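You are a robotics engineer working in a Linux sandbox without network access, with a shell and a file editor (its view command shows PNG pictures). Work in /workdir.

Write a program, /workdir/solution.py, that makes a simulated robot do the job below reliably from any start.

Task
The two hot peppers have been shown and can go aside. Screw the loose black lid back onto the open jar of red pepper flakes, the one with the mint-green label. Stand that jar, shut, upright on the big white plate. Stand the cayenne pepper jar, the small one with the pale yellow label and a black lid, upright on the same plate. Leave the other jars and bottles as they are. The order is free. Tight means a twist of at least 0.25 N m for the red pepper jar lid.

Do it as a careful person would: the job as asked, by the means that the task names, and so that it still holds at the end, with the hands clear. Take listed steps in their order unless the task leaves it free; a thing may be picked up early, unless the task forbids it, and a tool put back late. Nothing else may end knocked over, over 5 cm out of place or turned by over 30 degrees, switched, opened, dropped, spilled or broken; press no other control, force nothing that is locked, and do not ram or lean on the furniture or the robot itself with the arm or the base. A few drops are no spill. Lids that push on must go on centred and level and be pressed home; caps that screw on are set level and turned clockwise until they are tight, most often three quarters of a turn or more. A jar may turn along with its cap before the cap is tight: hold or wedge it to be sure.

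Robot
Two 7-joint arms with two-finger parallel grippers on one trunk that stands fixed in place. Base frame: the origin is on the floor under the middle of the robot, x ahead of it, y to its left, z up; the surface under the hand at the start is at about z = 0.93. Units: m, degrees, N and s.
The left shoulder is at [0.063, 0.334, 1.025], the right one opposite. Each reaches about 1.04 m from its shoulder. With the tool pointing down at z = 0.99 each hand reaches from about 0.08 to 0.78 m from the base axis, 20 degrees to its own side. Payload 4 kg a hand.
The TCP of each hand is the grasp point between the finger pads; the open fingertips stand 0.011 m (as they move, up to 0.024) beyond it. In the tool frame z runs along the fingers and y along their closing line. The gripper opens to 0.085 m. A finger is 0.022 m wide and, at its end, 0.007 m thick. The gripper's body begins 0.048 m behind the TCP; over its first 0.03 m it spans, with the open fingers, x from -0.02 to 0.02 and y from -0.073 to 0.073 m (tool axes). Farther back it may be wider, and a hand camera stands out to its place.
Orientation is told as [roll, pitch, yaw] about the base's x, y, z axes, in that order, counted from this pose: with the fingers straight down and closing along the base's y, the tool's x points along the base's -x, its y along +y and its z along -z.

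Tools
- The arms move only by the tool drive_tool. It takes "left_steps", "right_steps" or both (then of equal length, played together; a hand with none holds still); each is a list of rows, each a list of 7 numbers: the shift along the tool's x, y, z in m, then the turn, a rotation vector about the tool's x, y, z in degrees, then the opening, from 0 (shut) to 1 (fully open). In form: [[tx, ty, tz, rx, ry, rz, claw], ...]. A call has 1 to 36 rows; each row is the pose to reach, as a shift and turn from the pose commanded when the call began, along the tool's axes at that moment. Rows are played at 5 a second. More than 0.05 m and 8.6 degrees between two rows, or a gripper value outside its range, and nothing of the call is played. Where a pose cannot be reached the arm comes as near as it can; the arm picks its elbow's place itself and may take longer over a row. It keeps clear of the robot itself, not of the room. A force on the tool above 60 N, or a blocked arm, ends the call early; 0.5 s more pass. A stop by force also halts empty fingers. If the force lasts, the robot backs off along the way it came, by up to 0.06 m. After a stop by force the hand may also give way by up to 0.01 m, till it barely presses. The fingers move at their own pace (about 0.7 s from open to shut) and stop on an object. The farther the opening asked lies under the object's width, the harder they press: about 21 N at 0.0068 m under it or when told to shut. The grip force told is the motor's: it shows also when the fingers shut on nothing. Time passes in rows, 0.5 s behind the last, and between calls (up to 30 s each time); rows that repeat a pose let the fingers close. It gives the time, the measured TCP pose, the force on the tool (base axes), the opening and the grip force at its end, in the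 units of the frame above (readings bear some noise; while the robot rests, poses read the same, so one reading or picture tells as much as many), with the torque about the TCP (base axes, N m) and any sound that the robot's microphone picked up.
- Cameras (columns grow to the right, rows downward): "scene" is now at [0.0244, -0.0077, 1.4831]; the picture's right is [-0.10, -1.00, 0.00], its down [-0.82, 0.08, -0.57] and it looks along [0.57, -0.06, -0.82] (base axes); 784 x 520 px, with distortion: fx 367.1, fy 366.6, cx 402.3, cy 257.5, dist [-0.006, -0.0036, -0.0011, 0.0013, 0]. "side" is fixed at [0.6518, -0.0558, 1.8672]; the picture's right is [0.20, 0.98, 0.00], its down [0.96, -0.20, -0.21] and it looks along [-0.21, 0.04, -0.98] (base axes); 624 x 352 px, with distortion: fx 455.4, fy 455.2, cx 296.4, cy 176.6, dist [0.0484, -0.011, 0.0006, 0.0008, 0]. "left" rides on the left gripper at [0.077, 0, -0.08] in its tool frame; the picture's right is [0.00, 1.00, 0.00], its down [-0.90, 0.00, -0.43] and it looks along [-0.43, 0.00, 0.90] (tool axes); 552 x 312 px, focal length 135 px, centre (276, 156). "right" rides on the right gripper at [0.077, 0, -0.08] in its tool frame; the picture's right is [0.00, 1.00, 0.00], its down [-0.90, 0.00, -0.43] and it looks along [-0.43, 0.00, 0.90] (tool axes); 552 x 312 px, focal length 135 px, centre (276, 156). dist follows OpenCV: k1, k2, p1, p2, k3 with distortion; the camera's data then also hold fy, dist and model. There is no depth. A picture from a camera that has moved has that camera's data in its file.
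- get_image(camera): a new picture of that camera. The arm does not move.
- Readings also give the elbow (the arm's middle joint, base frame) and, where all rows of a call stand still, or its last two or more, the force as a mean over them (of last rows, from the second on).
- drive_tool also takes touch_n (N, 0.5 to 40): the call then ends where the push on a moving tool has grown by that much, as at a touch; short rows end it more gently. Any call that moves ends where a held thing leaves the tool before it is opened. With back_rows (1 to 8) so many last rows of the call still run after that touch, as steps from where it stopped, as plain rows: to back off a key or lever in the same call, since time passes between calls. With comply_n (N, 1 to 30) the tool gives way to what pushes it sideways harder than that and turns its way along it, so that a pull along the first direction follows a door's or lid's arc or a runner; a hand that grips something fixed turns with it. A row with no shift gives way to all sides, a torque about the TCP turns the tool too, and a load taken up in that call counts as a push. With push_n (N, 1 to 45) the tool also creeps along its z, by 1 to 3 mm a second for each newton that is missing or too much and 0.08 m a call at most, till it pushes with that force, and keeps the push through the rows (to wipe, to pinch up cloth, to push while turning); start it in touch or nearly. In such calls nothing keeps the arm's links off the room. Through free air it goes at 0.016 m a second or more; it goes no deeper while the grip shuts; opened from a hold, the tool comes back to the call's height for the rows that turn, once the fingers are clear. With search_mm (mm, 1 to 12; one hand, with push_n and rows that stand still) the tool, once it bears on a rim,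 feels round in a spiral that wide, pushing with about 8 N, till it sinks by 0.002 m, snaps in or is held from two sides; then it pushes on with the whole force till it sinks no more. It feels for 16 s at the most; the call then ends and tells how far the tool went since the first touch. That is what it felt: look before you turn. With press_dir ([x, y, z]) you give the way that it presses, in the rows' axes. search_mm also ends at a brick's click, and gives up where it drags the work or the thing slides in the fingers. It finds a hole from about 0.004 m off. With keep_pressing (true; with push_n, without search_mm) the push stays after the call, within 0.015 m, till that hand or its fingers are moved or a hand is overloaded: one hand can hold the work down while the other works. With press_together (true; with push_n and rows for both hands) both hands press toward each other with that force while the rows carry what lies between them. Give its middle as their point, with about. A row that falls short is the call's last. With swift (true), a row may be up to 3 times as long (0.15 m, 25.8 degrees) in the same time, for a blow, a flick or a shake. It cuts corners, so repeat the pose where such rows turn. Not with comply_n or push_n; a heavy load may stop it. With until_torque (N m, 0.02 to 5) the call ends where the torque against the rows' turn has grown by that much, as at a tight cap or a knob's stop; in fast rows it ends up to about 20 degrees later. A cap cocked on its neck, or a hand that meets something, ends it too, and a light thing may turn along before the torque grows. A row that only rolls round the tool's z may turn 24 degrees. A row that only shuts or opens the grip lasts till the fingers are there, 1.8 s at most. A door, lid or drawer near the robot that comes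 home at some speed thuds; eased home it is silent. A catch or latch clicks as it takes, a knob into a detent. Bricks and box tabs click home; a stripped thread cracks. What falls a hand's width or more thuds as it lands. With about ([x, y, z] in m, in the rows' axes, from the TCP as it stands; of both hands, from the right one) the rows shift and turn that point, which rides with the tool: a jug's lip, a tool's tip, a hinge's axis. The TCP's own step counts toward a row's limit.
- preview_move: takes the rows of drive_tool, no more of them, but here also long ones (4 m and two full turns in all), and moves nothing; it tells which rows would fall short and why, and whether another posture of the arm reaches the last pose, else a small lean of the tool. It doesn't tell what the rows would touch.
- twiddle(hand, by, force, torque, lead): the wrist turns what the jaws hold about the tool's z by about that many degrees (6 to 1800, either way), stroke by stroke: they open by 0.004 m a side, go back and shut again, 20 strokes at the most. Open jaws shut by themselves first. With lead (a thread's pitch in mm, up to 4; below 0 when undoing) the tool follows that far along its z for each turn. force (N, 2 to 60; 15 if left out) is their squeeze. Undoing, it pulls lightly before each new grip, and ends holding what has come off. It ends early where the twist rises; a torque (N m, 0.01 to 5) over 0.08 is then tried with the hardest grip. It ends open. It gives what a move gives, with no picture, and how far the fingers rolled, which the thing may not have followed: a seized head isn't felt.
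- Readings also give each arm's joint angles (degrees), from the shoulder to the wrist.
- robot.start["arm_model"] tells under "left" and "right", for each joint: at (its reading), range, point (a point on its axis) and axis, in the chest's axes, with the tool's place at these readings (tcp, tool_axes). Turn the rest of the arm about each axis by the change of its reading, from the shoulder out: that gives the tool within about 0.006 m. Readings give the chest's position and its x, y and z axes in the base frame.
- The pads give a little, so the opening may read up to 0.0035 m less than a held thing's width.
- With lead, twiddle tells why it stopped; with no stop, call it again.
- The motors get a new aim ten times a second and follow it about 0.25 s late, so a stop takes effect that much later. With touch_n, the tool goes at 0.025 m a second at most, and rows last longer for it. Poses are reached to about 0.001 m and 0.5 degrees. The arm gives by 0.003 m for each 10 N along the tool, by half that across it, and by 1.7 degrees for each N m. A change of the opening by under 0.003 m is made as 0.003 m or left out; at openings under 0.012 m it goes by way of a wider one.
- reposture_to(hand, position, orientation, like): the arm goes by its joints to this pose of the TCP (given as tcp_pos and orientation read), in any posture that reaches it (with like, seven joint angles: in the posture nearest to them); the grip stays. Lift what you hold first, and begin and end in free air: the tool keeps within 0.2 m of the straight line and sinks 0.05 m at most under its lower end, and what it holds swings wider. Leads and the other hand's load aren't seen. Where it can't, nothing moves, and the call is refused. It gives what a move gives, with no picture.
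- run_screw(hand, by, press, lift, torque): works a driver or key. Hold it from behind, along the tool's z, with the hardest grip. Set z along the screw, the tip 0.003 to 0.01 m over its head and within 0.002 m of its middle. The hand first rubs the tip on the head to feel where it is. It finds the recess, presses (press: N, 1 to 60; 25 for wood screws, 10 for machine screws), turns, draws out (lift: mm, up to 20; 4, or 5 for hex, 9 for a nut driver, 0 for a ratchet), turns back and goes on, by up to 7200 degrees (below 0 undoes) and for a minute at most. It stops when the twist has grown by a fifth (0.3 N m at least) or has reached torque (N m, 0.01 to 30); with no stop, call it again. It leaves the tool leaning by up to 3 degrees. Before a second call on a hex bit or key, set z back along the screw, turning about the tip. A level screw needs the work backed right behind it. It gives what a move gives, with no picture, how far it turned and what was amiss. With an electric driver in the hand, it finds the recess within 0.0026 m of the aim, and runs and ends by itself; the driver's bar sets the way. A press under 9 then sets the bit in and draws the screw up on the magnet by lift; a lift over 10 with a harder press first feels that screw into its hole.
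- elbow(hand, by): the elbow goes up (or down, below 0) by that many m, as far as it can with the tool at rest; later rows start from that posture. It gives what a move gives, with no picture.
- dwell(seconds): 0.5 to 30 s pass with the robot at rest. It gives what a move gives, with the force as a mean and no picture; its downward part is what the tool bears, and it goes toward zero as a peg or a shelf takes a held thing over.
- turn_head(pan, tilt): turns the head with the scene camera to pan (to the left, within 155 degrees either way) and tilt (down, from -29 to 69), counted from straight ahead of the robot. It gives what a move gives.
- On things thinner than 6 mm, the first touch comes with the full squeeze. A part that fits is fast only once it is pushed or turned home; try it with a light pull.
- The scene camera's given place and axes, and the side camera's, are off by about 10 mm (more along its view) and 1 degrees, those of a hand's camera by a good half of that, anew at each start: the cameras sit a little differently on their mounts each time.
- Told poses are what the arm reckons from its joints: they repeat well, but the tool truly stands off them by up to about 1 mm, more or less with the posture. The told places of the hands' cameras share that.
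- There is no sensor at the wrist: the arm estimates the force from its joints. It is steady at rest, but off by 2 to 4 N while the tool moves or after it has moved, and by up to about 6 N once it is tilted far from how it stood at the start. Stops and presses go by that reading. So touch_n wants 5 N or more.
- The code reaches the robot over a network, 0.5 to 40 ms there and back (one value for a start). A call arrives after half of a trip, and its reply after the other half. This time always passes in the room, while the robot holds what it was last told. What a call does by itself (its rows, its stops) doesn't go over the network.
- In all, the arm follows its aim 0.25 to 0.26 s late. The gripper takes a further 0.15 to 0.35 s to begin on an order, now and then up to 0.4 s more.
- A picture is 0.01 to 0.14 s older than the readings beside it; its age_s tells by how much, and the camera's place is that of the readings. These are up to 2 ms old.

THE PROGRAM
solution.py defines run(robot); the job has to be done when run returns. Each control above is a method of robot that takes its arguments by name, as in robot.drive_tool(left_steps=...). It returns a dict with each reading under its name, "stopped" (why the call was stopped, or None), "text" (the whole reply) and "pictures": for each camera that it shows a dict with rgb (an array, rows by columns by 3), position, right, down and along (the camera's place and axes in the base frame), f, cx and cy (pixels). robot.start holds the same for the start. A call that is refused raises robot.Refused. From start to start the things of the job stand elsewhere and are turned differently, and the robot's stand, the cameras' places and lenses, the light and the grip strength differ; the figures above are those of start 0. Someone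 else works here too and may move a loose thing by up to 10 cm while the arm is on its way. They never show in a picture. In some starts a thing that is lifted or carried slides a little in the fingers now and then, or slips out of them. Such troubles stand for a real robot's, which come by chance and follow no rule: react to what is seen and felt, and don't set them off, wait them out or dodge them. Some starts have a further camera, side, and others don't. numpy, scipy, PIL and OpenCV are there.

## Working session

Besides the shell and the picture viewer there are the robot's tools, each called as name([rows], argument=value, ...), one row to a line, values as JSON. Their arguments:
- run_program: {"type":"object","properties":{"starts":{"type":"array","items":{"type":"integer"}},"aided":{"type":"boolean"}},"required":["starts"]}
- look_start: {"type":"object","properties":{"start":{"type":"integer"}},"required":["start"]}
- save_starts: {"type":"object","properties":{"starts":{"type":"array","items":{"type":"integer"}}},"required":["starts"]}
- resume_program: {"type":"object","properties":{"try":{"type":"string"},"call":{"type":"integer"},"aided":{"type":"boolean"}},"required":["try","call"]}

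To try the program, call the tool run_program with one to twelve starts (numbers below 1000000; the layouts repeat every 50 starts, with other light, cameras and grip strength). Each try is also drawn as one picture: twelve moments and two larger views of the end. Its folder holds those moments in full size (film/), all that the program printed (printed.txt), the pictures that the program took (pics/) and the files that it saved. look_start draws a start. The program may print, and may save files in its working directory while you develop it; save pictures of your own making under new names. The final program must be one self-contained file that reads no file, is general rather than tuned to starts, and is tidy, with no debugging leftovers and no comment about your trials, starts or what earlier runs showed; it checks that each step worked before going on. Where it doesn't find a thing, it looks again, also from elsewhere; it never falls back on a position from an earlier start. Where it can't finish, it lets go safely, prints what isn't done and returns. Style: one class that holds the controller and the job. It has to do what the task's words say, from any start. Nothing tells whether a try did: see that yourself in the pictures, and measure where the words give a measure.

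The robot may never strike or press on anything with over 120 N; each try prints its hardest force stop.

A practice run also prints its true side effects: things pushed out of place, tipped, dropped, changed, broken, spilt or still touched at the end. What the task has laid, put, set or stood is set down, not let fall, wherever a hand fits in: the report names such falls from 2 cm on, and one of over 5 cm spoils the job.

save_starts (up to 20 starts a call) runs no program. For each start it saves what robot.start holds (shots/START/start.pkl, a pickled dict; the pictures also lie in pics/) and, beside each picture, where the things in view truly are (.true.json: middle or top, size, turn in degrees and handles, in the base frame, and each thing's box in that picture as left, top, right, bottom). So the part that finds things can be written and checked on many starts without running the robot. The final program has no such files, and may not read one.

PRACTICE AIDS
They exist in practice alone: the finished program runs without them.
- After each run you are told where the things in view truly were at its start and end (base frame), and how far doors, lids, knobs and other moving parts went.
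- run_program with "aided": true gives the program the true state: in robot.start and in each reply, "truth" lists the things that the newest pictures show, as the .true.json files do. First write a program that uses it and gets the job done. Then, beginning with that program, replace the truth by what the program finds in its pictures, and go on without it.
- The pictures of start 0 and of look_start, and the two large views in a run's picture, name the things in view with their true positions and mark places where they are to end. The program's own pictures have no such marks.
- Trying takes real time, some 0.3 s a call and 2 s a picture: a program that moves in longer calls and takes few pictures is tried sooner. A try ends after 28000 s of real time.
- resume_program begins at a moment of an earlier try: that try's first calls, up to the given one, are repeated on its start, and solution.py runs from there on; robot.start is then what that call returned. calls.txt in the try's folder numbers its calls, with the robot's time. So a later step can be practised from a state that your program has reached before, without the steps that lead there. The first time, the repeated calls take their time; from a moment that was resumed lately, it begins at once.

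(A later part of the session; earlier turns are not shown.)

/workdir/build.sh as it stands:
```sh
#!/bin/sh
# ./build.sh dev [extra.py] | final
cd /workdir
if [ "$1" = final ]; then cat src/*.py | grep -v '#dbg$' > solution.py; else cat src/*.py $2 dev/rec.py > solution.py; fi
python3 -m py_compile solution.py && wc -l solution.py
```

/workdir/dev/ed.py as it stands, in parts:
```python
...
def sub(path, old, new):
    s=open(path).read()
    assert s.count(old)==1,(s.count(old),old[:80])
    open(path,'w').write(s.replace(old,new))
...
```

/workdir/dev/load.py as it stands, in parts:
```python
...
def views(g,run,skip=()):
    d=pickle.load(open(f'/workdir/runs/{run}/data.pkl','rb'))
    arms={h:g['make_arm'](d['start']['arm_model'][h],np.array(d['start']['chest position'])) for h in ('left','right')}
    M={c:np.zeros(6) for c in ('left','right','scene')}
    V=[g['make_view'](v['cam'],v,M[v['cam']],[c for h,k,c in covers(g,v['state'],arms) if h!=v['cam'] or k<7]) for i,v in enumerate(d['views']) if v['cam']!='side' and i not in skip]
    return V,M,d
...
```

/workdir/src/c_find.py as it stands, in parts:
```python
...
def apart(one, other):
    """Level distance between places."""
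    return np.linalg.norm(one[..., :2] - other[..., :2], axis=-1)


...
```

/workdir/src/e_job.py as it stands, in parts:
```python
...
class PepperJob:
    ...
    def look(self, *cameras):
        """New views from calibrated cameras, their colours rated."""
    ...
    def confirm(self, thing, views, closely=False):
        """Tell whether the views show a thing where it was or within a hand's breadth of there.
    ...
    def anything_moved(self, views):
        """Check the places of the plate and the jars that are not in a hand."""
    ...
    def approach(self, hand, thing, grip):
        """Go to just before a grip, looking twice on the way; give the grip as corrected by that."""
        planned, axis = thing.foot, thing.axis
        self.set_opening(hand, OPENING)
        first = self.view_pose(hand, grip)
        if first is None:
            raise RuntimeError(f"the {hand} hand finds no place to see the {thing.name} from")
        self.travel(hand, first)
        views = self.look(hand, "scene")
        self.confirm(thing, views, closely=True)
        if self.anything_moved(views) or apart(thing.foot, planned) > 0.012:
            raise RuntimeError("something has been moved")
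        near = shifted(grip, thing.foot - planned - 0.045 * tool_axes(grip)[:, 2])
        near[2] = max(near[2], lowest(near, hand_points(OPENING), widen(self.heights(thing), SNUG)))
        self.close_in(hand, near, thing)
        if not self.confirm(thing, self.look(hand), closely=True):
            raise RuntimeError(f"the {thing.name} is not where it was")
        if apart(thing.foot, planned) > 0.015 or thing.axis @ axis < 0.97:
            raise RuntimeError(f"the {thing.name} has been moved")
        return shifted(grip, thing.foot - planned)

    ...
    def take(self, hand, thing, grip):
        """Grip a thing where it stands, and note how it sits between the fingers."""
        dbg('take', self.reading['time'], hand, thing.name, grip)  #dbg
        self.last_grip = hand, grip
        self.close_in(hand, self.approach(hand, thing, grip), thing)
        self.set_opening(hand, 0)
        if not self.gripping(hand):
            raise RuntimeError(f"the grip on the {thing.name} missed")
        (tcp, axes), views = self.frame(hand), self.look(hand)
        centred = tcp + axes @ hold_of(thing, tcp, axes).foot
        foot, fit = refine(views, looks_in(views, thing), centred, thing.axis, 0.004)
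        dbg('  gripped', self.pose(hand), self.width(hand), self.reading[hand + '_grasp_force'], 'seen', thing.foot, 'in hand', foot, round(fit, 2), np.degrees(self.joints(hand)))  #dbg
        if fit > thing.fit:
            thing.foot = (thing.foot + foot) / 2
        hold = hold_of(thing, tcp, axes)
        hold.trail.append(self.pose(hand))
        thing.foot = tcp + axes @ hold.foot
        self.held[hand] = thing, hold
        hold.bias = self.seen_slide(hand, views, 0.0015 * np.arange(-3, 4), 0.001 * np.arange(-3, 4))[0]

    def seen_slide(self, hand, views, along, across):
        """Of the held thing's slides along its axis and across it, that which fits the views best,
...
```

```bash
cd /workdir && sed -n 730,1030p src/e_job.py
```

```text
        if hand is None:
            return False
        self.take(hand, thing, grip)
        self.deliver(hand, find_spots)
        self.withdraw(hand, thing)
        return True

    def shift(self, thing, room, rate, check=None, limit=np.inf):
        """Move a thing on the counter to where it is found better off."""
        spots = self.good_spots(thing, room, rate, check or rate)
        dbg('shift', self.reading['time'], thing.name, np.c_[spots[0][:, :2], spots[1]].round(2).tolist() if len(spots[0]) else None)  #dbg
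        return self.bring(thing, lambda: spots, limit)

    # ------------------------------------------------------------ the lid

    def note_lid(self, on):
        """Note whether the lid is on the jar, which changes the jar's looks."""
        self.lid_on = on
        self.pepper.looks, self.pepper.top = ([MINT_LABEL, LID_ON_JAR], LID_ON_JAR) if on else ([MINT_LABEL], FLAKES)

    def best_probe(self, foot):
        """The cost, pose and hand for reaching from above to a lid that lies at `foot`."""
        choices = [(cost, grip, hand) for hand in HANDS for cost, grip, _ in self.lid_grips(hand, foot, 0)]
        return min(choices, key=lambda choice: choice[0], default=(np.inf, None, None))

    def feel_lid(self, hand, grip):
        """Find out with the shut fingertips whether the lid lies with its top or its hollow upward."""
        grip = self.approach(hand, self.lid, grip)
        top = np.r_[grip[:2], self.lid.foot[2] + LID_HEIGHT + tip_reach(0), grip[3:]]
        self.move(hand, shifted(top, 0.015 * UP))
        self.set_opening(hand, 0)
        self.lid_up = self.lower(hand, top, 0.008)
        dbg('  felt', self.lid_up, self.pose(hand), top)  #dbg
        self.move(hand, shifted(top, 0.02 * UP))
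        self.set_opening(hand, OPENING)
        self.go_rest(hand)

    def flip_lid(self, hand, heading):
        """Turn the lid over in two quarter turns, standing it on its edge between them."""
        def about(middle, height, tilt, grip):
            """The pose at this tilt with the lid's middle at that height, the lid held as by `grip`."""
            pose = np.r_[middle[:2], middle[2] + height, heading, tilt, 0]
            offset = (middle + LID_HEIGHT / 2 * UP - grip[:3]) @ tool_axes(grip)
            return shifted(pose, -tool_axes(pose) @ offset)

        self.take(hand, self.lid, lid_pose(self.lid.foot, heading, FLIP_TILTS[0]))
        self.lid_up = None
        foot, tilts = self.lid.foot, np.linspace(*FLIP_TILTS, 10)
        first, second = (lid_pose(foot, heading, tilt) for tilt in FLIP_TILTS)
        for grip, height in ((first, LID_RADIUS), (second, LID_HEIGHT / 2)):
            if grip is second:
                self.move(hand, [about(foot, LID_RADIUS, tilt, grip) for tilt in tilts[::-1]])
                self.set_opening(hand, 0)
            self.move(hand, [about(foot, LID_RADIUS + LIFT, tilt, grip) for tilt in tilts])
            if not self.gripping(hand):
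                raise RuntimeError("the lid slipped while it was turned over")
            self.lower(hand, about(foot, height, tilts[-1], grip), 0.004)
            self.set_opening(hand, 2 * LID_RADIUS + 0.007)
        self.release(hand)
        self.withdraw(hand, self.lid)

    def right_lid(self):
        """Do the next thing toward a lid that is known to lie top up; False if there is no way."""
        if self.lid_up is None:
            cost, grip, hand = self.best_probe(self.lid.foot)
            if not np.isfinite(cost):
                return self.shift(self.lid, 0.06, lambda spot: self.best_probe(spot)[0])
            self.feel_lid(hand, grip)
        else:
            cost, hand, heading = self.best_flip(self.lid.foot)
            if not np.isfinite(cost):
                return self.shift(self.lid, 0.07, lambda spot: self.best_flip(spot)[0])
            self.flip_lid(hand, heading)
        return True

    def caught(self, hand):
        """Find out by a light pull whether the gripped lid is fast on the held jar: then the hands do not part."""
        def gap():
            return self.pose(hand)[2] - self.pose(OTHER[hand])[2]

        before = gap()
        self.slide(hand, shifted(self.pose(hand), PULL * UP), 0.002)
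        self.note_lid(self.gripping(hand) and gap() < before + PULL / 4)
        dbg('  pull', self.lid_on, round(1000 * (gap() - before), 1), self.pose(hand)[2], self.reading[hand + '_contact_force'], self.reading[OTHER[hand] + '_contact_force'])  #dbg
        self.slide(hand, shifted(self.pose(hand), -PULL * UP), 0.002)
        return self.lid_on

    def seat_lid(self, hand, seat, doubtful):
        """Lower the held lid onto the jar's neck, feeling for that if it meets the rim or in case of doubt."""
        self.move(hand, shifted(seat, HOVER * UP))
        self.settle(hand, shifted(seat, HOVER * UP))
        dbg('  hover', self.pose(hand), 'jar', self.pepper.foot, self.held[hand][1].foot); self.look(hand, OTHER[hand])  #dbg
        if not (self.gripping(hand) and self.lower(hand, shifted(seat, 0.008 * UP), 0.022)):
            raise RuntimeError("the lid did not meet the jar")
        dbg('  touch', self.pose(hand), self.reading[hand + '_contact_force'])  #dbg
        if doubtful or self.pose(hand)[2] > seat[2] + 0.003:
            self.drive({hand: np.array([self.pose(hand)] * 2)}, push_n=8, search_mm=6)
            dbg('  search', self.pose(hand))  #dbg
        return self.pose(hand)[2] < seat[2] + 0.003 and self.gripping(hand)

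    def start_thread(self, hand, heading):
        """Seat the held lid and give it a first stroke, over again till it turns freely and has caught."""
        seat = setting_down(self.held[hand][1], [self.pepper.foot + LID_SEATED * UP], [heading + STROKE - 10])[0]
        for count in range(3):
            if self.seat_lid(hand, seat, count > 0):
                if not self.stroke(hand, heading - STROKE, False) and self.caught(hand):
                    return
                self.move(hand, np.r_[self.pose(hand)[:3], heading + STROKE, 0, 0])
            self.move(hand, np.r_[self.pose(hand)[:2], seat[2] + HOVER, seat[3:]])
        raise RuntimeError("the lid did not go onto the neck")

    def stroke(self, hand, end, snug):
        """Turn the gripped lid clockwise as far as a heading, by small steps once it is snug.
        Tell whether it came to bear the full twist before that."""
        idle = self.twist(hand)
        for _ in range(60):
            pose, twist = self.pose(hand), self.twist(hand) - idle
            dbg('   creep', pose, round(twist, 2), self.reading[hand + '_wrist_torque'][2], self.reading[hand + '_contact_force'][2])  #dbg
            if pose[3] < end + 1 or twist > TWIST_ASKED:
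                break
            if snug or twist > TWIST_FELT:
                self.move(hand, pose - (0, 0, 0, 1.5 if twist > TWIST_ENOUGH else 2.5, 0, 0))
            else:
                self.slide(hand, np.r_[pose[:3], max(end, pose[3] - 10), 0, 0], push_n=5)
        return twist > TWIST_ASKED

    def screw(self, hand, heading):
        """Turn the lid on, stroke by stroke, till it is tight. What the twist drops by as the fingers open
        tells how much of it the lid has truly borne."""
        tcp, axes = self.frame(hand)
        middle = tcp + axes @ self.held[hand][1].foot
        borne = 0
        self.set_opening(hand, OPENING)
        for count in range(1, 10):
            height = self.pepper.foot[2] + LID_SEATED + LID_GRIP - 0.001 * min(3, count)
            again = np.r_[middle[:2], height, heading + STROKE, 0, 0]
            self.move(hand, again, FAST)
            self.settle(hand, again)
            self.set_opening(hand, 0)
            if not self.gripping(hand):
                self.note_lid(False)
                break
            full = self.stroke(hand, heading - STROKE, borne > TWIST_FELT) or borne > TWIST_ENOUGH
            loaded = self.twist(hand)
            self.set_opening(hand, OPENING)
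            borne = loaded - self.twist(hand)
            dbg('  stroke', self.reading['time'], self.pose(hand), round(borne, 2))  #dbg
            if full and borne > TWIST_ENOUGH:
                self.set_opening(hand, 0)
                if self.caught(hand):
                    return
                break
        raise RuntimeError("the lid does not get tight")

    def cap(self, holder, grip):
        """Hold the jar with one hand while the other fetches the lid and screws it on."""
        hand, heading = OTHER[holder], grip[3]
        self.take(holder, self.pepper, grip)
        hover, over = turning_path(self.pepper.foot, heading)[:2]
        if self.lid_on:
            self.set_opening(hand, OPENING)
            self.travel(hand, shifted(hover, 0.02 * UP))
            self.move(hand, over)
            self.set_opening(hand, 0)
            self.lid.foot = self.pepper.foot + LID_SEATED * UP
            self.held[hand] = self.lid, hold_of(self.lid, *self.frame(hand))
        else:
            grip = self.best_fetch(hand, heading)[1]
            if grip is None:
                raise RuntimeError(f"the {hand} hand finds no way to the lid")
            self.take(hand, self.lid, grip)
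            routes = self.routes(hand, hover, self.heights(self.lid, hand), self.held[hand][1])
            if self.carry(hand, [path for _, path in routes]) is None:
                raise RuntimeError("the lid has shifted in the fingers")
        if not (self.lid_on and self.caught(hand)):
            self.start_thread(hand, heading)
        self.screw(hand, heading)
        self.tight = True
        self.release(hand)
        self.go_rest(hand)
        self.release(holder)
        self.withdraw(holder, self.pepper)
        return True

    def shut_jar(self, limit):
        """Do the next thing toward shutting the jar; False if there is no way within the limit of cost."""
        def rate_jar(spot):
            return min((cost for cost, _, _ in self.holding_grips(spot)), default=np.inf)

        def rate_lid(spot):
            with supposing(self, reading=plan.reading):
                grips = self.lid_grips(OTHER[plan.holder], spot, plan.grip[3])
            return grips[0][0] + apart(spot, self.pepper.foot) if grips else np.inf

        def check_lid(spot):
            with supposing(self, reading=plan.reading), supposing(self.lid, foot=spot):
                return self.best_fetch(OTHER[plan.holder], plan.grip[3])[0]

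        if self.pepper.foot is None or self.lid.foot is None and not self.lid_on:
            return False
        if not self.lid_on and not self.lid_up:
            return self.right_lid()
        standing = upright(self.pepper) and self.pepper.foot[2] < COUNTER + PLATE_FLOOR + 0.002
        plan = self.best_capping(self.pepper.foot) if standing else SimpleNamespace(cost=np.inf)
        dbg('capping', self.reading['time'], round(plan.cost, 2), vars(plan).get('holder'), vars(plan).get('grip'))  #dbg
        if plan.cost > 0.9 and self.shift(self.pepper, 0.05, rate_jar, lambda spot: self.best_capping(spot).cost,
                                          min(limit, plan.cost - 0.1)):
            return True
        if plan.cost == np.inf:
            return False
        return self.cap(plan.holder, plan.grip) if plan.lid_ready else self.shift(self.lid, 0.05, rate_lid, check_lid)

    # ------------------------------------------------------------ the job

    def left_to_do(self):
        return ([] if self.tight else ["screwing the lid onto the red pepper jar"]) + [
            f"standing the {jar.name} on the plate" for jar in (self.pepper, self.cayenne) if not self.served(jar)]

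    def serve(self, jar):
        """Stand a jar on the plate, or else where it can be gripped better for that.
        False if it is there already, or if there is no way."""
        def check(spot):
            with supposing(jar, foot=spot, axis=UP):
                return self.best_grip(jar, *self.plate_spots(jar), np.inf)[0]

        if jar.foot is None or self.plate.foot is None or self.served(jar):
            return False
        dbg('serve', self.reading['time'], jar.name)  #dbg
        return self.bring(jar, lambda: self.plate_spots(jar)) or self.shift(jar, 0.05, lambda spot: 1, check)

    def advance(self):
        """Do the next step; False if none can be done. The cayenne jar goes early if it may be in the way."""
        self.anything_moved(self.look("scene", *HANDS))
        if self.tight:
            return self.serve(self.pepper) or self.serve(self.cayenne)
        return self.shut_jar(2.0) or self.serve(self.cayenne) or self.shut_jar(np.inf)

    def let_go(self):
        """Set down what the hands still bear, open them and take them to their rests."""
        for hand in sorted(HANDS, key=lambda hand: self.pose(hand)[4]):
            if hand in self.held:
                thing, hold = self.held[hand]
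                if not self.gripping(hand):
                    thing.foot = self.frame(hand)[0] * (1, 1, 0)
                    thing.foot[2] = self.ground(thing.foot)
                    self.lid_up = None if thing is self.lid else self.lid_up
                elif len(hold.trail) > 1 and not (len(self.held) == 2 and thing is self.lid and self.caught(hand)):
                    self.put_back(hand)
            if apart(self.pose(hand), self.rest(hand)) > 0.01:
                self.release(hand)
                self.go_rest(hand)

    def take_stock(self, thoroughly):
        """Make sure where the things are, by a new survey if a look from the rests does not tell."""
        if self.clutter is not None and not thoroughly:
            views = self.look("scene", *HANDS)
            if all([thing.foot is not None and self.confirm(thing, views) for thing in self.loose_things()]):
                return
        self.survey(self.sweep({hand: self.pose(hand) for hand in HANDS}))

    def begin(self):
        views = [self.view(hand, self.robot.start["pictures"][hand]) for hand in HANDS]
        self.reading = self.robot.turn_head(pan=0, tilt=44)
        self.survey(views + self.sweep({hand: self.unfold(hand) for hand in HANDS}))

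    def attempt(self, step, *arguments):
        """Try a step: True if it was done, False if it found nothing to do, None if it failed."""
        try:
            return step(*arguments) is not False
        except (RuntimeError, ValueError, self.robot.Refused) as trouble:
            dbg('TROUBLE', self.reading['time'], trouble)  #dbg
            print("Trouble:", trouble)
            self.mishaps += [self.last_grip] if self.last_grip else []
            self.last_grip = None
            return None

    def run(self):
        outcome, stuck = self.attempt(self.begin), 0
        for _ in range(30):
            if outcome is None and not self.attempt(self.let_go):
                continue
            if not outcome or not self.left_to_do():
                if not self.attempt(self.take_stock, outcome is False):
                    outcome = None
                    continue
                if not self.left_to_do():
                    break
            outcome = self.attempt(self.advance)
            stuck = stuck + 1 if outcome is False else 0
            self.margin = 0 if stuck else SNUG
            if stuck > 2:
                break
        if outcome is None:
            self.attempt(self.let_go)
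        for task in self.left_to_do():
            print("Not done:", task)


def run(robot):
    PepperJob(robot).run()
```

```bash
cd /workdir && python3 dev/sm.py 029 | head -1 | cut -c240-600; cat lg.sh; grep -n -E "TROUBLE|take |carry|down|slid|shift|serve|TRUE" runs/029_start41359/log.txt | cut -c1-230 | head -90
```

```text
turn 273 dz=0.047 moved@203 dinner plate 7.5cm moved@211 dinner plate 6.6cm slip@288 cay 9mm tilt0 slip@453 red 7mm tilt1 slip@456 red 23mm tilt0 moved@456 dinner plate 2.3cm moved@456 cayenne pepper jar 2.3cm
#!/bin/sh
# ./lg.sh run [from] : condensed log
grep -v "every row is in reach\|^  confirm\|^  option" /workdir/runs/$1*/log.txt | sed 's/  */ /g; s/\[ /[/g; s/ \]/]/g; s/the force on the tool changed by as much as was asked.*/TOUCH/; s/the torque grew by the amount asked.*/TORQUE/; s/red pepper jar/RP/g; s/cayenne pepper jar/CAY/g' | tail -n +${2:-1} | cut -c1-${3:-210}
1:      TRUE 6 red pepper jar ([0.322, 0.037, 0.982], 0) 110.0
2:      TRUE 6 dinner plate ([0.862, 0.11, 0.942], 0) -7.0
3:      TRUE 6 cayenne pepper jar ([0.538, 0.076, 0.982], 0) 148.0
4:      TRUE 15 cayenne pepper jar lid ([0.538, 0.076, 1.029], 0) 148.0
5:      TRUE 24 red pepper jar lid ([0.7, -0.08, 0.938], 0) 90.0
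28:shift 50.6 red pepper jar [[0.63, 0.1, 1.82]]
29:serve 50.6 cayenne jar
45:shift 50.6 cayenne jar [[0.58, 0.05, 1.52], [0.63, 0.08, 0.81], [0.6, 0.0, 0.81]]
60:shift 50.6 red pepper jar [[0.63, 0.1, 1.82]]
70:take 50.6 left red pepper jar [  0.3232   0.0373   1.009   75.     -15.      -0.    ]
81:carry 168.2 [  0.3221   0.0395   1.0097  75.2229 -14.9002   0.       0.2947   0.1306   1.0195  75.2229 -14.9002   0.       0.6273   0.1017   1.0097  75.2229 -14.9002   0.    ] rise 0.142
82:      TRUE 87 red pepper jar ([0.303, 0.101, 0.988], 0) 110.0
87:      TRUE 90 red pepper jar ([0.324, 0.126, 1.004], 1) 110.0
92:      TRUE 93 red pepper jar ([0.372, 0.122, 1.059], 0) 110.0
97:      TRUE 96 red pepper jar ([0.42, 0.117, 1.106], 0) 109.0
101:      TRUE 99 red pepper jar ([0.491, 0.111, 1.12], 1) 109.0
105:      TRUE 102 red pepper jar ([0.57, 0.104, 1.121], 0) 109.0
109:      TRUE 105 red pepper jar ([0.603, 0.102, 1.061], 1) 110.0
113:      TRUE 108 red pepper jar ([0.627, 0.1, 0.986], 0) 110.0
118:  down 191.3 True [  0.6276   0.1009   1.0122  75.2254 -14.7      0.    ] [  0.6273   0.1017   1.0097  75.2229 -14.9002   0.    ]
120:      TRUE 116 red pepper jar ([0.627, 0.098, 0.982], 0) 109.0
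124:TROUBLE 199.2 the red pepper jar is not where it was put
146:shift 199.2 red pepper jar None
147:serve 199.2 cayenne jar
157:shift 199.2 cayenne jar [[0.58, 0.0, 1.48], [0.58, -0.05, 1.31], [0.63, 0.0, 1.43]]
170:shift 199.2 red pepper jar None
205:shift 342.5 red pepper jar [[0.65, -0.25, 1.29], [0.65, -0.2, 1.64]]
216:shift 342.5 lid [[0.65, 0.33, 0.01], [0.65, 0.38, 0.0], [0.38, 0.08, 0.37]]
220:take 342.5 left lid [  0.6994  -0.0777   0.9566 -60.      30.       0.    ]
226:      TRUE 203 dinner plate ([0.822, 0.047, 0.942], 0) -8.0
229:      TRUE 208 dinner plate ([0.819, 0.051, 0.942], 0) -4.0
230:      TRUE 208 red pepper jar lid ([0.702, -0.079, 0.938], 1) 90.0
234:carry 412.5 [  0.7003  -0.0752   0.9575 -59.5     30.1      0.       0.7956   0.1275   0.9945 -59.5     30.1      0.       0.6509   0.3302   0.9575 -59.5     30.1      0.    ] rise 0.037
235:      TRUE 211 dinner plate ([0.864, 0.099, 0.942], 0) -14.0
236:      TRUE 211 red pepper jar lid ([0.732, -0.011, 0.944], 1) 90.0
244:      TRUE 214 red pepper jar lid ([0.776, 0.076, 0.976], 1) 90.0
251:      TRUE 217 red pepper jar lid ([0.762, 0.174, 0.976], 1) 90.0
252:      TRUE 218 red pepper jar lid ([0.762, 0.173, 0.976], 1) 90.0
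258:      TRUE 220 red pepper jar lid ([0.717, 0.237, 0.945], 1) 90.0
264:      TRUE 223 red pepper jar lid ([0.653, 0.327, 0.945], 1) 90.0
272:  down 431.6 True [  0.6509   0.3305   0.9576 -59.2498  30.1      0.    ] [  0.6509   0.3302   0.9575 -59.5     30.1      0.    ]
274:      TRUE 231 red pepper jar lid ([0.653, 0.328, 0.938], 0) 90.0
296:shift 439.5 red pepper jar None
297:serve 439.5 cayenne jar
307:shift 439.5 cayenne jar [[0.58, 0.0, 1.56], [0.63, -0.02, 1.46], [0.58, -0.05, 1.27]]
311:take 439.5 left cayenne jar [  0.5395   0.0759   1.009   60.     -15.      -0.    ]
322:carry 508.3 [  0.5394   0.0784   1.0094  60.2264 -15.3      0.       0.6183   0.0153   1.0164  60.2264 -15.3      0.       0.5773  -0.0479   1.0094  60.2264 -15.3      0.    ] rise 0.007
323:      TRUE 255 cayenne pepper jar ([0.609, 0.019, 0.987], 0) 149.0
324:      TRUE 255 cayenne pepper jar lid ([0.609, 0.019, 1.034], 0) 149.0
329:      TRUE 258 cayenne pepper jar ([0.576, -0.05, 0.99], 0) 149.0
330:      TRUE 258 cayenne pepper jar lid ([0.576, -0.05, 1.037], 0) 149.0
331:      TRUE 259 cayenne pepper jar ([0.577, -0.05, 0.99], 0) 149.0
332:      TRUE 259 cayenne pepper jar lid ([0.577, -0.05, 1.037], 0) 149.0
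338:  down 516.5 True [  0.5776  -0.048    1.0095  60.4528 -15.3001   0.    ] [  0.5773  -0.0479   1.0094  60.2264 -15.3      0.    ]
340:      TRUE 266 cayenne pepper jar ([0.577, -0.05, 0.982], 0) 149.0
341:      TRUE 266 cayenne pepper jar lid ([0.577, -0.05, 1.029], 0) 149.0
356:shift 526.0 red pepper jar None
357:serve 526.0 cayenne jar
361:take 526.0 left cayenne jar [  0.5775  -0.0475   1.     -90.      45.       0.    ]
371:carry 582.5 [  0.5764  -0.0496   0.9998 -90.2     45.       0.       0.6215  -0.0333   1.0068 -60.1     45.       0.       0.9065   0.1029   1.0063 -30.      45.       0.    ] rise 0.037
372:      TRUE 288 cayenne pepper jar ([0.629, -0.03, 0.984], 0) 178.0
373:      TRUE 288 cayenne pepper jar lid ([0.629, -0.03, 1.031], 0) 178.0
375:slid [-0.0071  0.      0.0042] 0.39
380:carry 586.6 [  0.6286  -0.0301   1.0103 -59.3588  44.9002   0.       0.7084  -0.0241   1.0148 -34.6794  44.9501   0.       0.9083   0.1019   1.0143 -30.      45.       0.    ] rise 0.035
381:      TRUE 292 cayenne pepper jar ([0.729, -0.011, 0.988], 1) -158.0
382:      TRUE 292 cayenne pepper jar lid ([0.729, -0.011, 1.035], 1) -158.0
387:      TRUE 295 cayenne pepper jar ([0.807, 0.038, 1.017], 2) -156.0
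388:      TRUE 295 cayenne pepper jar lid ([0.809, 0.038, 1.064], 2) -156.0
389:      TRUE 296 cayenne pepper jar ([0.807, 0.039, 1.017], 2) -156.0
394:      TRUE 298 cayenne pepper jar ([0.908, 0.102, 0.999], 1) -155.0
395:      TRUE 298 cayenne pepper jar lid ([0.909, 0.101, 1.046], 1) -155.0
402:  down 600.3 True [  0.9082   0.1017   1.0157 -29.9157  45.3007   0.    ] [  0.9083   0.1019   1.0143 -30.      45.       0.    ]
404:      TRUE 306 cayenne pepper jar ([0.908, 0.103, 0.988], 0) -156.0
405:      TRUE 306 cayenne pepper jar lid ([0.908, 0.103, 1.035], 0) -156.0
417:take 610.8 right red pepper jar [ 0.6297  0.0995  0.985  90.     75.      0.    ]
428:take 627.4 left lid [ 0.6525  0.3275  0.954  90.      0.      0.    ]
430:      TRUE 333 red pepper jar ([0.628, 0.098, 0.982], 0) 109.0
434:      TRUE 336 red pepper jar ([0.627, 0.098, 0.982], 0) 109.0
436:      TRUE 340 red pepper jar lid ([0.652, 0.328, 0.938], 0) 90.0
440:carry 637.2 [ 0.6522  0.3294  0.9534 90.3     0.      0.      0.64    0.3939  0.9604 90.15    0.      0.      0.6278  0.0984  1.069  90.      0.      0.    ] rise 0.119
441:      TRUE 343 red pepper jar lid ([0.639, 0.373, 0.946], 0) 90.0
445:      TRUE 346 red pepper jar lid ([0.635, 0.287, 0.978], 0) 90.0
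449:      TRUE 349 red pepper jar lid ([0.632, 0.204, 1.043], 0) 90.0
453:      TRUE 352 red pepper jar lid ([0.628, 0.097, 1.06], 0) 90.0
458:      TRUE 355 red pepper jar lid ([0.629, 0.097, 1.056], 0) 120.0
515:      TRUE 429 red pepper jar ([0.628, 0.099, 0.982], 0) 109.0
516:      TRUE 429 red pepper jar lid ([0.628, 0.099, 1.029], 0) -150.0
522:serve 742.0 red pepper jar
532:take 742.0 left red pepper jar [   0.6278    0.0984    1.     -112.5      45.        0.    ]
540:      TRUE 450 red pepper jar ([0.628, 0.098, 0.982], 0) 109.0
```

```bash
cd /workdir && sed -n 216,262p runs/029_start41359/log.txt | sed 's/  */ /g' | cut -c1-260; echo ....; sed -n 532,620p runs/029_start41359/log.txt | sed 's/  */ /g' | cut -c1-220
```

```text
shift 342.5 lid [[0.65, 0.33, 0.01], [0.65, 0.38, 0.0], [0.38, 0.08, 0.37]]
 rehearse left [ 0.6994 -0.0777 0.9566 -60. 30. 0. ] 0.08
 ! call 197 None ['every row is in reach']
 option left [ 0.6994 -0.0777 0.9566 -60. 30. 0. ] 0.15 0.76 to [ 0.6519 0.3286 0.9566 -60. 30. 0. ] rise 0.037
take 342.5 left lid [ 0.6994 -0.0777 0.9566 -60. 30. 0. ]
 ! call 198 None ['every row is in reach']
 confirm lid ['left', 'scene'] [ 0.7001 -0.0785 0.93 ] 0.88 0.91
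 confirm plate ['left', 'scene'] [0.8646 0.1131 0.93 ] 0.74 0.71
 confirm red pepper jar ['left', 'scene'] [0.6287 0.0992 0.93 ] 0.38 0.39
 confirm cayenne jar ['left', 'scene'] [0.5395 0.0769 0.93 ] 0.45 0.39
 TRUE 203 dinner plate ([0.822, 0.047, 0.942], 0) -8.0
 confirm lid ['left'] [ 0.6997 -0.0792 0.93 ] 0.42 0.53
 locate lid [ 0.6994 -0.0793 0.93 ] [0. 0. 1.] 0.42
 TRUE 208 dinner plate ([0.819, 0.051, 0.942], 0) -4.0
 TRUE 208 red pepper jar lid ([0.702, -0.079, 0.938], 1) 90.0
 gripped [ 0.7003 -0.0752 0.9575 -59.5 30.1 0. ] 0.0483 27.9 seen [ 0.6997 -0.0792 0.93 ] in hand [ 0.7001 -0.0788 0.93 ] 0.27 [ 16.1 51.6 -24.4 53.8 4.4 51. 30.1]
 hold [ 0.7003 -0.0752 0.9575 -59.5 30.1 0. ] 0.0483 0.23 0.31 [0.0045 0. ]
 ! call 209 None ['every row is in reach']
carry 412.5 [ 0.7003 -0.0752 0.9575 -59.5 30.1 0. 0.7956 0.1275 0.9945 -59.5 30.1 0. 0.6509 0.3302 0.9575 -59.5 30.1 0. ] rise 0.037
 TRUE 211 dinner plate ([0.864, 0.099, 0.942], 0) -14.0
 TRUE 211 red pepper jar lid ([0.732, -0.011, 0.944], 1) 90.0
 hold [ 0.7305 -0.0078 0.9632 -59.5418 29.403 0. ] 0.0483 0.46 0.56 [ 0.006 -0.002]
 confirm plate ['left', 'scene'] [0.8663 0.1037 0.93 ] 0.74 0.3
 locate plate [0.8664 0.1036 0.93 ] [0. 0. 1.] 0.75
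 confirm red pepper jar ['left', 'scene'] [0.6327 0.1005 0.93 ] 0.24 0.22
 locate red pepper jar [0.6329 0.1009 0.93 ] [0. 0. 1.] 0.24
 confirm cayenne jar ['left', 'scene'] [0.5355 0.0779 0.93 ] 0.09 0.05
 locate cayenne jar [ 0.5474 -0.0484 0.954 ] [0.0523 0.9986 0. ] 0.31
 TRUE 214 red pepper jar lid ([0.776, 0.076, 0.976], 1) 90.0
 hold [ 0.7736 0.0795 0.9953 -59.6503 30.2 0. ] 0.0483 0.99 0.99 [0. 0.]
 confirm plate ['left', 'scene'] [0.8681 0.1003 0.93 ] 0.81 0.76
 confirm red pepper jar ['left', 'scene'] [0.6331 0.1005 0.93 ] 0.26 0.23
 locate red pepper jar [0.6329 0.1003 0.93 ] [0. 0. 1.] 0.26
 confirm cayenne jar ['left', 'scene'] [0.5358 0.0766 0.93 ] 0.09 0.05
 locate cayenne jar [ 0.5468 -0.0488 0.954 ] [0. 1. 0.] 0.29
 TRUE 217 red pepper jar lid ([0.762, 0.174, 0.976], 1) 90.0
 TRUE 218 red pepper jar lid ([0.762, 0.173, 0.976], 1) 90.0
 hold [ 0.7601 0.1765 0.9947 -59.7 30.1 0. ] 0.0483 0.97 0.97 [0. 0.]
 confirm plate ['left', 'scene'] [0.8631 0.1006 0.93 ] 0.84 0.77
 confirm red pepper jar ['left', 'scene'] [0.6314 0.1008 0.93 ] 0.51 0.47
 confirm cayenne jar ['left', 'scene'] [0.5345 0.0806 0.93 ] 0.09 0.05
 locate cayenne jar [ 0.5472 -0.049 0.954 ] [0. 1. 0.] 0.29
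 TRUE 220 red pepper jar lid ([0.717, 0.237, 0.945], 1) 90.0
 hold [ 0.715 0.2404 0.9645 -59.2498 30.1 0. ] 0.0483 0.53 0.54 [0.002 0. ]
 confirm plate ['left', 'scene'] [0.8617 0.0999 0.93 ] 0.74 0.71
 confirm red pepper jar ['left', 'scene'] [0.6294 0.1002 0.93 ] 0.49 0.49
 confirm cayenne jar ['left', 'scene'] [0.5348 0.0783 0.93 ] 0.09 0.05
....
take 742.0 left red pepper jar [ 0.6278 0.0984 1. -112.5 45. 0. ]
 ! call 439 None ['every row is in reach']
 confirm red pepper jar ['left', 'scene'] [0.6275 0.0997 0.93 ] 0.45 0.48
 confirm plate ['left', 'scene'] [0.8674 0.0966 0.93 ] 0.66 0.52
 locate plate [0.8673 0.0966 0.93 ] [0. 0. 1.] 0.66
 confirm red pepper jar ['left', 'scene'] [0.6275 0.0997 0.93 ] 0.45 0.52
 confirm cayenne jar ['left', 'scene'] [0.9087 0.1049 0.9365] 0.64 0.61
 confirm red pepper jar ['left'] [0.6281 0.0987 0.93 ] 0.74 0.71
 TRUE 450 red pepper jar ([0.628, 0.098, 0.982], 0) 109.0
 TRUE 450 red pepper jar lid ([0.628, 0.098, 1.029], 0) -150.0
 gripped [ 0.6281 0.0989 1.0005 -112.5181 44.8007 0. ] 0.0477 27.8 seen [0.6281 0.0987 0.93 ] in hand [0.6284 0.1 0.93 ] 0.71 [-10. 59.3 -40.9 44.2 -10.2 90. 97.4]
 hold [ 0.6281 0.0989 1.0005 -112.5181 44.8007 0. ] 0.0477 0.23 0.74 [0.0015 0.001 ]
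 ! call 451 None ['every row is in reach']
carry 764.8 [ 0.6281 0.0989 1.0005 -112.5181 44.8007 0. 0.6705 0.1108 1.0075 -78.7591 44.8007 0. 0.8329 0.1228 1.007 -45. 44.8007 0. ] rise 0.037
 TRUE 453 red pepper jar ([0.669, 0.107, 0.982], 1) 135.0
 TRUE 453 red pepper jar lid ([0.67, 0.108, 1.029], 1) -124.0
 hold [ 0.6683 0.1105 1.0075 -80.5707 45. 0. ] 0.0477 0.63 0.67 [ 0. -0.004]
 confirm plate ['left', 'scene'] [0.8674 0.0976 0.93 ] 0.78 0.65
 locate plate [0.8673 0.0975 0.93 ] [0. 0. 1.] 0.78
 confirm cayenne jar ['left', 'scene'] [0.9074 0.1046 0.9365] 0.65 0.62
 TRUE 456 red pepper jar ([0.731, 0.114, 0.987], 0) 143.0
 TRUE 456 dinner plate ([0.887, 0.098, 0.942], 0) -16.0
 TRUE 456 cayenne pepper jar ([0.931, 0.101, 0.988], 0) -158.0
 TRUE 456 red pepper jar lid ([0.731, 0.113, 1.034], 0) -116.0
 TRUE 456 cayenne pepper jar lid ([0.931, 0.101, 1.035], 0) -158.0
 hold [ 0.73 0.1154 1.0358 -66.4627 44.7028 0. ] 0.048 0.3 0.83 [-0.018 0. ]
slid [-0.0127 0. 0.0128] 0.54
 confirm plate ['left', 'scene'] [0.8794 0.1043 0.93 ] 0.51 0.18
 locate plate [0.8902 0.0984 0.93 ] [0. 0. 1.] 0.74
 confirm cayenne jar ['left', 'scene'] [0.9184 0.1016 0.9365] 0.38 0.14
 locate cayenne jar [0.9302 0.1029 0.9365] [0. 0. 1.] 0.63
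 ! call 458 None ['every row is in reach']
carry 771.6 [ 0.73 0.1154 1.0358 -66.4627 44.7028 0. 0.7334 0.1165 1.0555 -45.7314 44.7517 0. 0.8567 0.1176 1.025 -45. 44.8007 0. ] rise 0.02
 ! call 459 776.2 ['stopped in row 7 (left hand): the held thing left the tool; the commanded pose is now the measured one']
 TRUE 460 red pepper jar ([0.727, 0.129, 0.984], 7) 167.0
 TRUE 460 red pepper jar lid ([0.725, 0.123, 1.03], 7) -92.0
 TRUE 461 red pepper jar ([0.727, 0.13, 0.984], 6) 167.0
 TRUE 461 red pepper jar lid ([0.727, 0.125, 1.03], 6) -92.0
TROUBLE 776.2 the red pepper jar slipped out of the fingers
 ! call 464 None ['every row is in reach']
 TRUE 466 red pepper jar ([0.728, 0.136, 0.982], 0) 167.0
 confirm plate ['scene', 'left', 'right'] [0.8875 0.1004 0.93 ] 0.56 0.54
 confirm red pepper jar ['scene', 'left', 'right'] [0.7621 0.1161 0.955 ] -0.0 -0.01
 locate red pepper jar [0.7286 0.1388 0.93 ] [0. 0. 1.] 0.55
 confirm cayenne jar ['scene', 'left', 'right'] [0.9315 0.1029 0.9365] 0.64 0.63
 confirm plate ['scene', 'left', 'right'] [0.8875 0.1004 0.93 ] 0.57 0.54
 confirm red pepper jar ['scene', 'left', 'right'] [0.7286 0.1388 0.93 ] 0.55 0.55
 confirm cayenne jar ['scene', 'left', 'right'] [0.9312 0.1029 0.9365] 0.64 0.63
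serve 783.5 red pepper jar
 rehearse left [ 0.7286 0.1388 0.99 -90. 60. 0. ] 0.12
 ! call 472 None ['every row is in reach']
 option left [ 0.7286 0.1388 0.99 -90. 60. 0. ] 0.04 0.71 to [ 0.8564 0.1179 0.9965 -45. 60. 0. ] rise 0.037
 rehearse left [ 0.7286 0.1388 0.99 -67.5 60. 0. ] 0.01
 ! call 473 None ['every row is in reach']
 option left [ 0.7286 0.1388 0.99 -67.5 60. 0. ] 0.04 0.58 to [ 0.8564 0.1179 0.9965 -45. 60. 0. ] rise 0.037
take 783.5 left red pepper jar [ 0.7286 0.1388 0.99 -67.5 60. 0. ]
 ! call 474 None ['every row is in reach']
 TRUE 476 red pepper jar lid ([0.728, 0.136, 1.029], 0) -92.0
 confirm red pepper jar ['left', 'scene'] [0.7276 0.1398 0.93 ] 0.53 0.6
 confirm plate ['left', 'scene'] [0.8888 0.1014 0.93 ] 0.54 0.51
 confirm red pepper jar ['left', 'scene'] [0.7276 0.1398 0.93 ] 0.53 0.59
 confirm cayenne jar ['left', 'scene'] [0.9302 0.1029 0.9365] 0.68 0.68
 confirm red pepper jar ['left'] [0.7286 0.1382 0.93 ] 0.65 0.64
 TRUE 482 red pepper jar ([0.729, 0.136, 0.982], 0) 168.0
 TRUE 482 red pepper jar lid ([0.729, 0.136, 1.029], 0) -91.0
 gripped [ 0.7285 0.1379 0.9902 -67.3674 59.9009 0. ] 0.0467 28.2 seen [0.7286 0.1382 0.93 ] in hand [0.7309 0.1369 0.93 ] 0.84 [-13.5 47.4 -14.9 76.3 -61.2 53.7 109.9]
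 hold [ 0.7285 0.1379 0.9902 -67.3674 59.9009 0. ] 0.0467 0.7 0.91 [0.0015 0.001 ]
 ! call 483 None ['every row is in reach']
carry 803.3 [ 0.7285 0.1379 0.9902 -67.3674 59.9009 0. 0.8521 0.1282 1.0153 -46.1837 59.9009 0. 0.8558 0.1185 0.9967 -45. 59.9009 0. ] rise 0.037
 TRUE 485 red pepper jar ([0.778, 0.133, 1.018], 0) 176.0
 TRUE 485 red pepper jar lid ([0.778, 0.133, 1.065], 0) -83.0
 hold [ 0.7766 0.1343 1.0269 -59.7468 60.1006 0. ] 0.0467 1.21 1.21 [0. 0.]
 confirm plate ['left', 'scene'] [0.8885 0.0997 0.93 ] 0.62 0.61
 confirm cayenne jar ['left', 'scene'] [0.9302 0.1033 0.9365] 0.6 0.63
 TRUE 488 red pepper jar ([0.856, 0.118, 1.0], 0) -170.0
 TRUE 488 red pepper jar lid ([0.856, 0.118, 1.047], 0) -69.0
 hold [ 0.8547 0.1195 1.0089 -45.0134 60. 0. ] 0.0467 1.06 1.06 [0. 0.]
 confirm plate ['left', 'scene'] [0.8892 0.0971 0.93 ] 0.64 0.63
 confirm cayenne jar ['left', 'scene'] [0.9308 0.1026 0.9365] 0.45 0.45
 ! call 491 813.0 ["stopped in row 10 (left hand): the force on the tool changed by as much as was asked; the commanded pose now lies on the row's line, as far along as the tool got"]
 down 813.0 True [ 0.8562 0.1179 0.9962 -44.5405 59.9003 0. ] [ 0.8558 0.1185 0.9967 -45. 59.9009 0. ]
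 ! call 494 None ['every row is in reach']
 TRUE 496 red pepper jar ([0.858, 0.116, 0.988], 0) -170.0
 TRUE 496 red pepper jar lid ([0.858, 0.116, 1.035], 0) -69.0
 confirm red pepper jar ['left', 'scene'] [0.8577 0.1182 0.9365] 0.49 0.55
 ! call 498 None ['every row is in reach']
 confirm plate ['scene', 'left', 'right'] [0.8872 0.1007 0.93 ] 0.63 0.58
 confirm red pepper jar ['scene', 'left', 'right'] [0.8587 0.1182 0.9365] 0.57 0.49
 confirm cayenne jar ['scene', 'left', 'right'] [0.9318 0.1049 0.9365] 0.58 0.5
```

```bash
cd /workdir && cat dev/mont.py | head -30; sed -n 190,216p runs/029_start41359/calls.txt | cut -c1-200
```

```text
import sys;sys.path.insert(0,'/workdir/dev')
from load import *
M=picmap(sys.argv[1]);ns=[min(k for k in M if k>=int(n)) for n in sys.argv[2:]]
ims=[cv2.resize(cv2.imread(M[n]),(736,416)) for n in ns]
for im,n in zip(ims,ns):cv2.putText(im,f"{n} {M[n].split('_')[-1]}",(5,18),0,.6,(0,255,255),2)
if len(ims)%2:ims.append(ims[0]*0)
cv2.imwrite('/workdir/pics/v.png',np.vstack([np.hstack(ims[i:i+2]) for i in range(0,len(ims),2)]))
190 364.1 s preview_move
191 364.2 s preview_move
192 364.8 s preview_move
193 365.0 s preview_move
194 387.2 s preview_move
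195 392.7 s preview_move
196 399.2 s preview_move
197 401.6 s preview_move
198 401.9 s preview_move
199 406.2 s drive_tool
200 406.2 s get_image
201 406.2 s get_image
202 408.1 s drive_tool
203 408.1 s get_image
204 409.3 s drive_tool
205 410.0 s drive_tool
206 410.7 s drive_tool
207 412.5 s drive_tool
208 412.5 s get_image
209 414.7 s preview_move
210 417.0 s drive_tool
211 417.0 s get_image
212 417.0 s get_image
213 420.1 s drive_tool
214 420.1 s get_image
215 420.1 s get_image
216 423.0 s drive_tool
```

```bash
cd /workdir && cat dev/ed.py && python3 - <<'EOF'
import sys; sys.path.insert(0,'dev')
from ed import *
sub(E, '''        if not self.confirm(thing, self.look(hand), closely=True):
            raise RuntimeError(f"the {thing.name} is not where it was")
        if apart(thing.foot, planned) > 0.015 or thing.axis @ axis < 0.97:
            raise RuntimeError(f"the {thing.name} has been moved")
''', '''        views = self.look(hand, "scene")
        moved = self.anything_moved(views)
        if not self.confirm(thing, views[:1], closely=True):
            raise RuntimeError(f"the {thing.name} is not where it was")
        if moved or apart(thing.foot, planned) > 0.015 or thing.axis @ axis < 0.97:
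            raise RuntimeError("something has been moved")
''')
sub(E, '''        hold.bias = self.seen_slide(hand, views, 0.0015 * np.arange(-3, 4), 0.001 * np.arange(-3, 4))[0]
''', '''        hold.bias = self.seen_slide(hand, views, 0.0015 * np.arange(-3, 4), 0.001 * np.arange(-3, 4))[0]
        self.anything_moved(views + self.look("scene"))
''')
EOF
./build.sh dev
```

```text
A,B,C,D,E='src/a_base.py','src/b_view.py','src/c_find.py','src/d_plan.py','src/e_job.py'
def sub(path, old, new):
    s=open(path).read()
    assert s.count(old)==1,(s.count(old),old[:80])
    open(path,'w').write(s.replace(old,new))
def span(path,a,b,new):
    """replace from the start of a up to (not including) b"""
    s=open(path).read()
    assert s.count(a)==1,(s.count(a),a)
    i=s.index(a);j=s.index(b,i+1)
    open(path,'w').write(s[:i]+new+s[j:])
1764 solution.py
```

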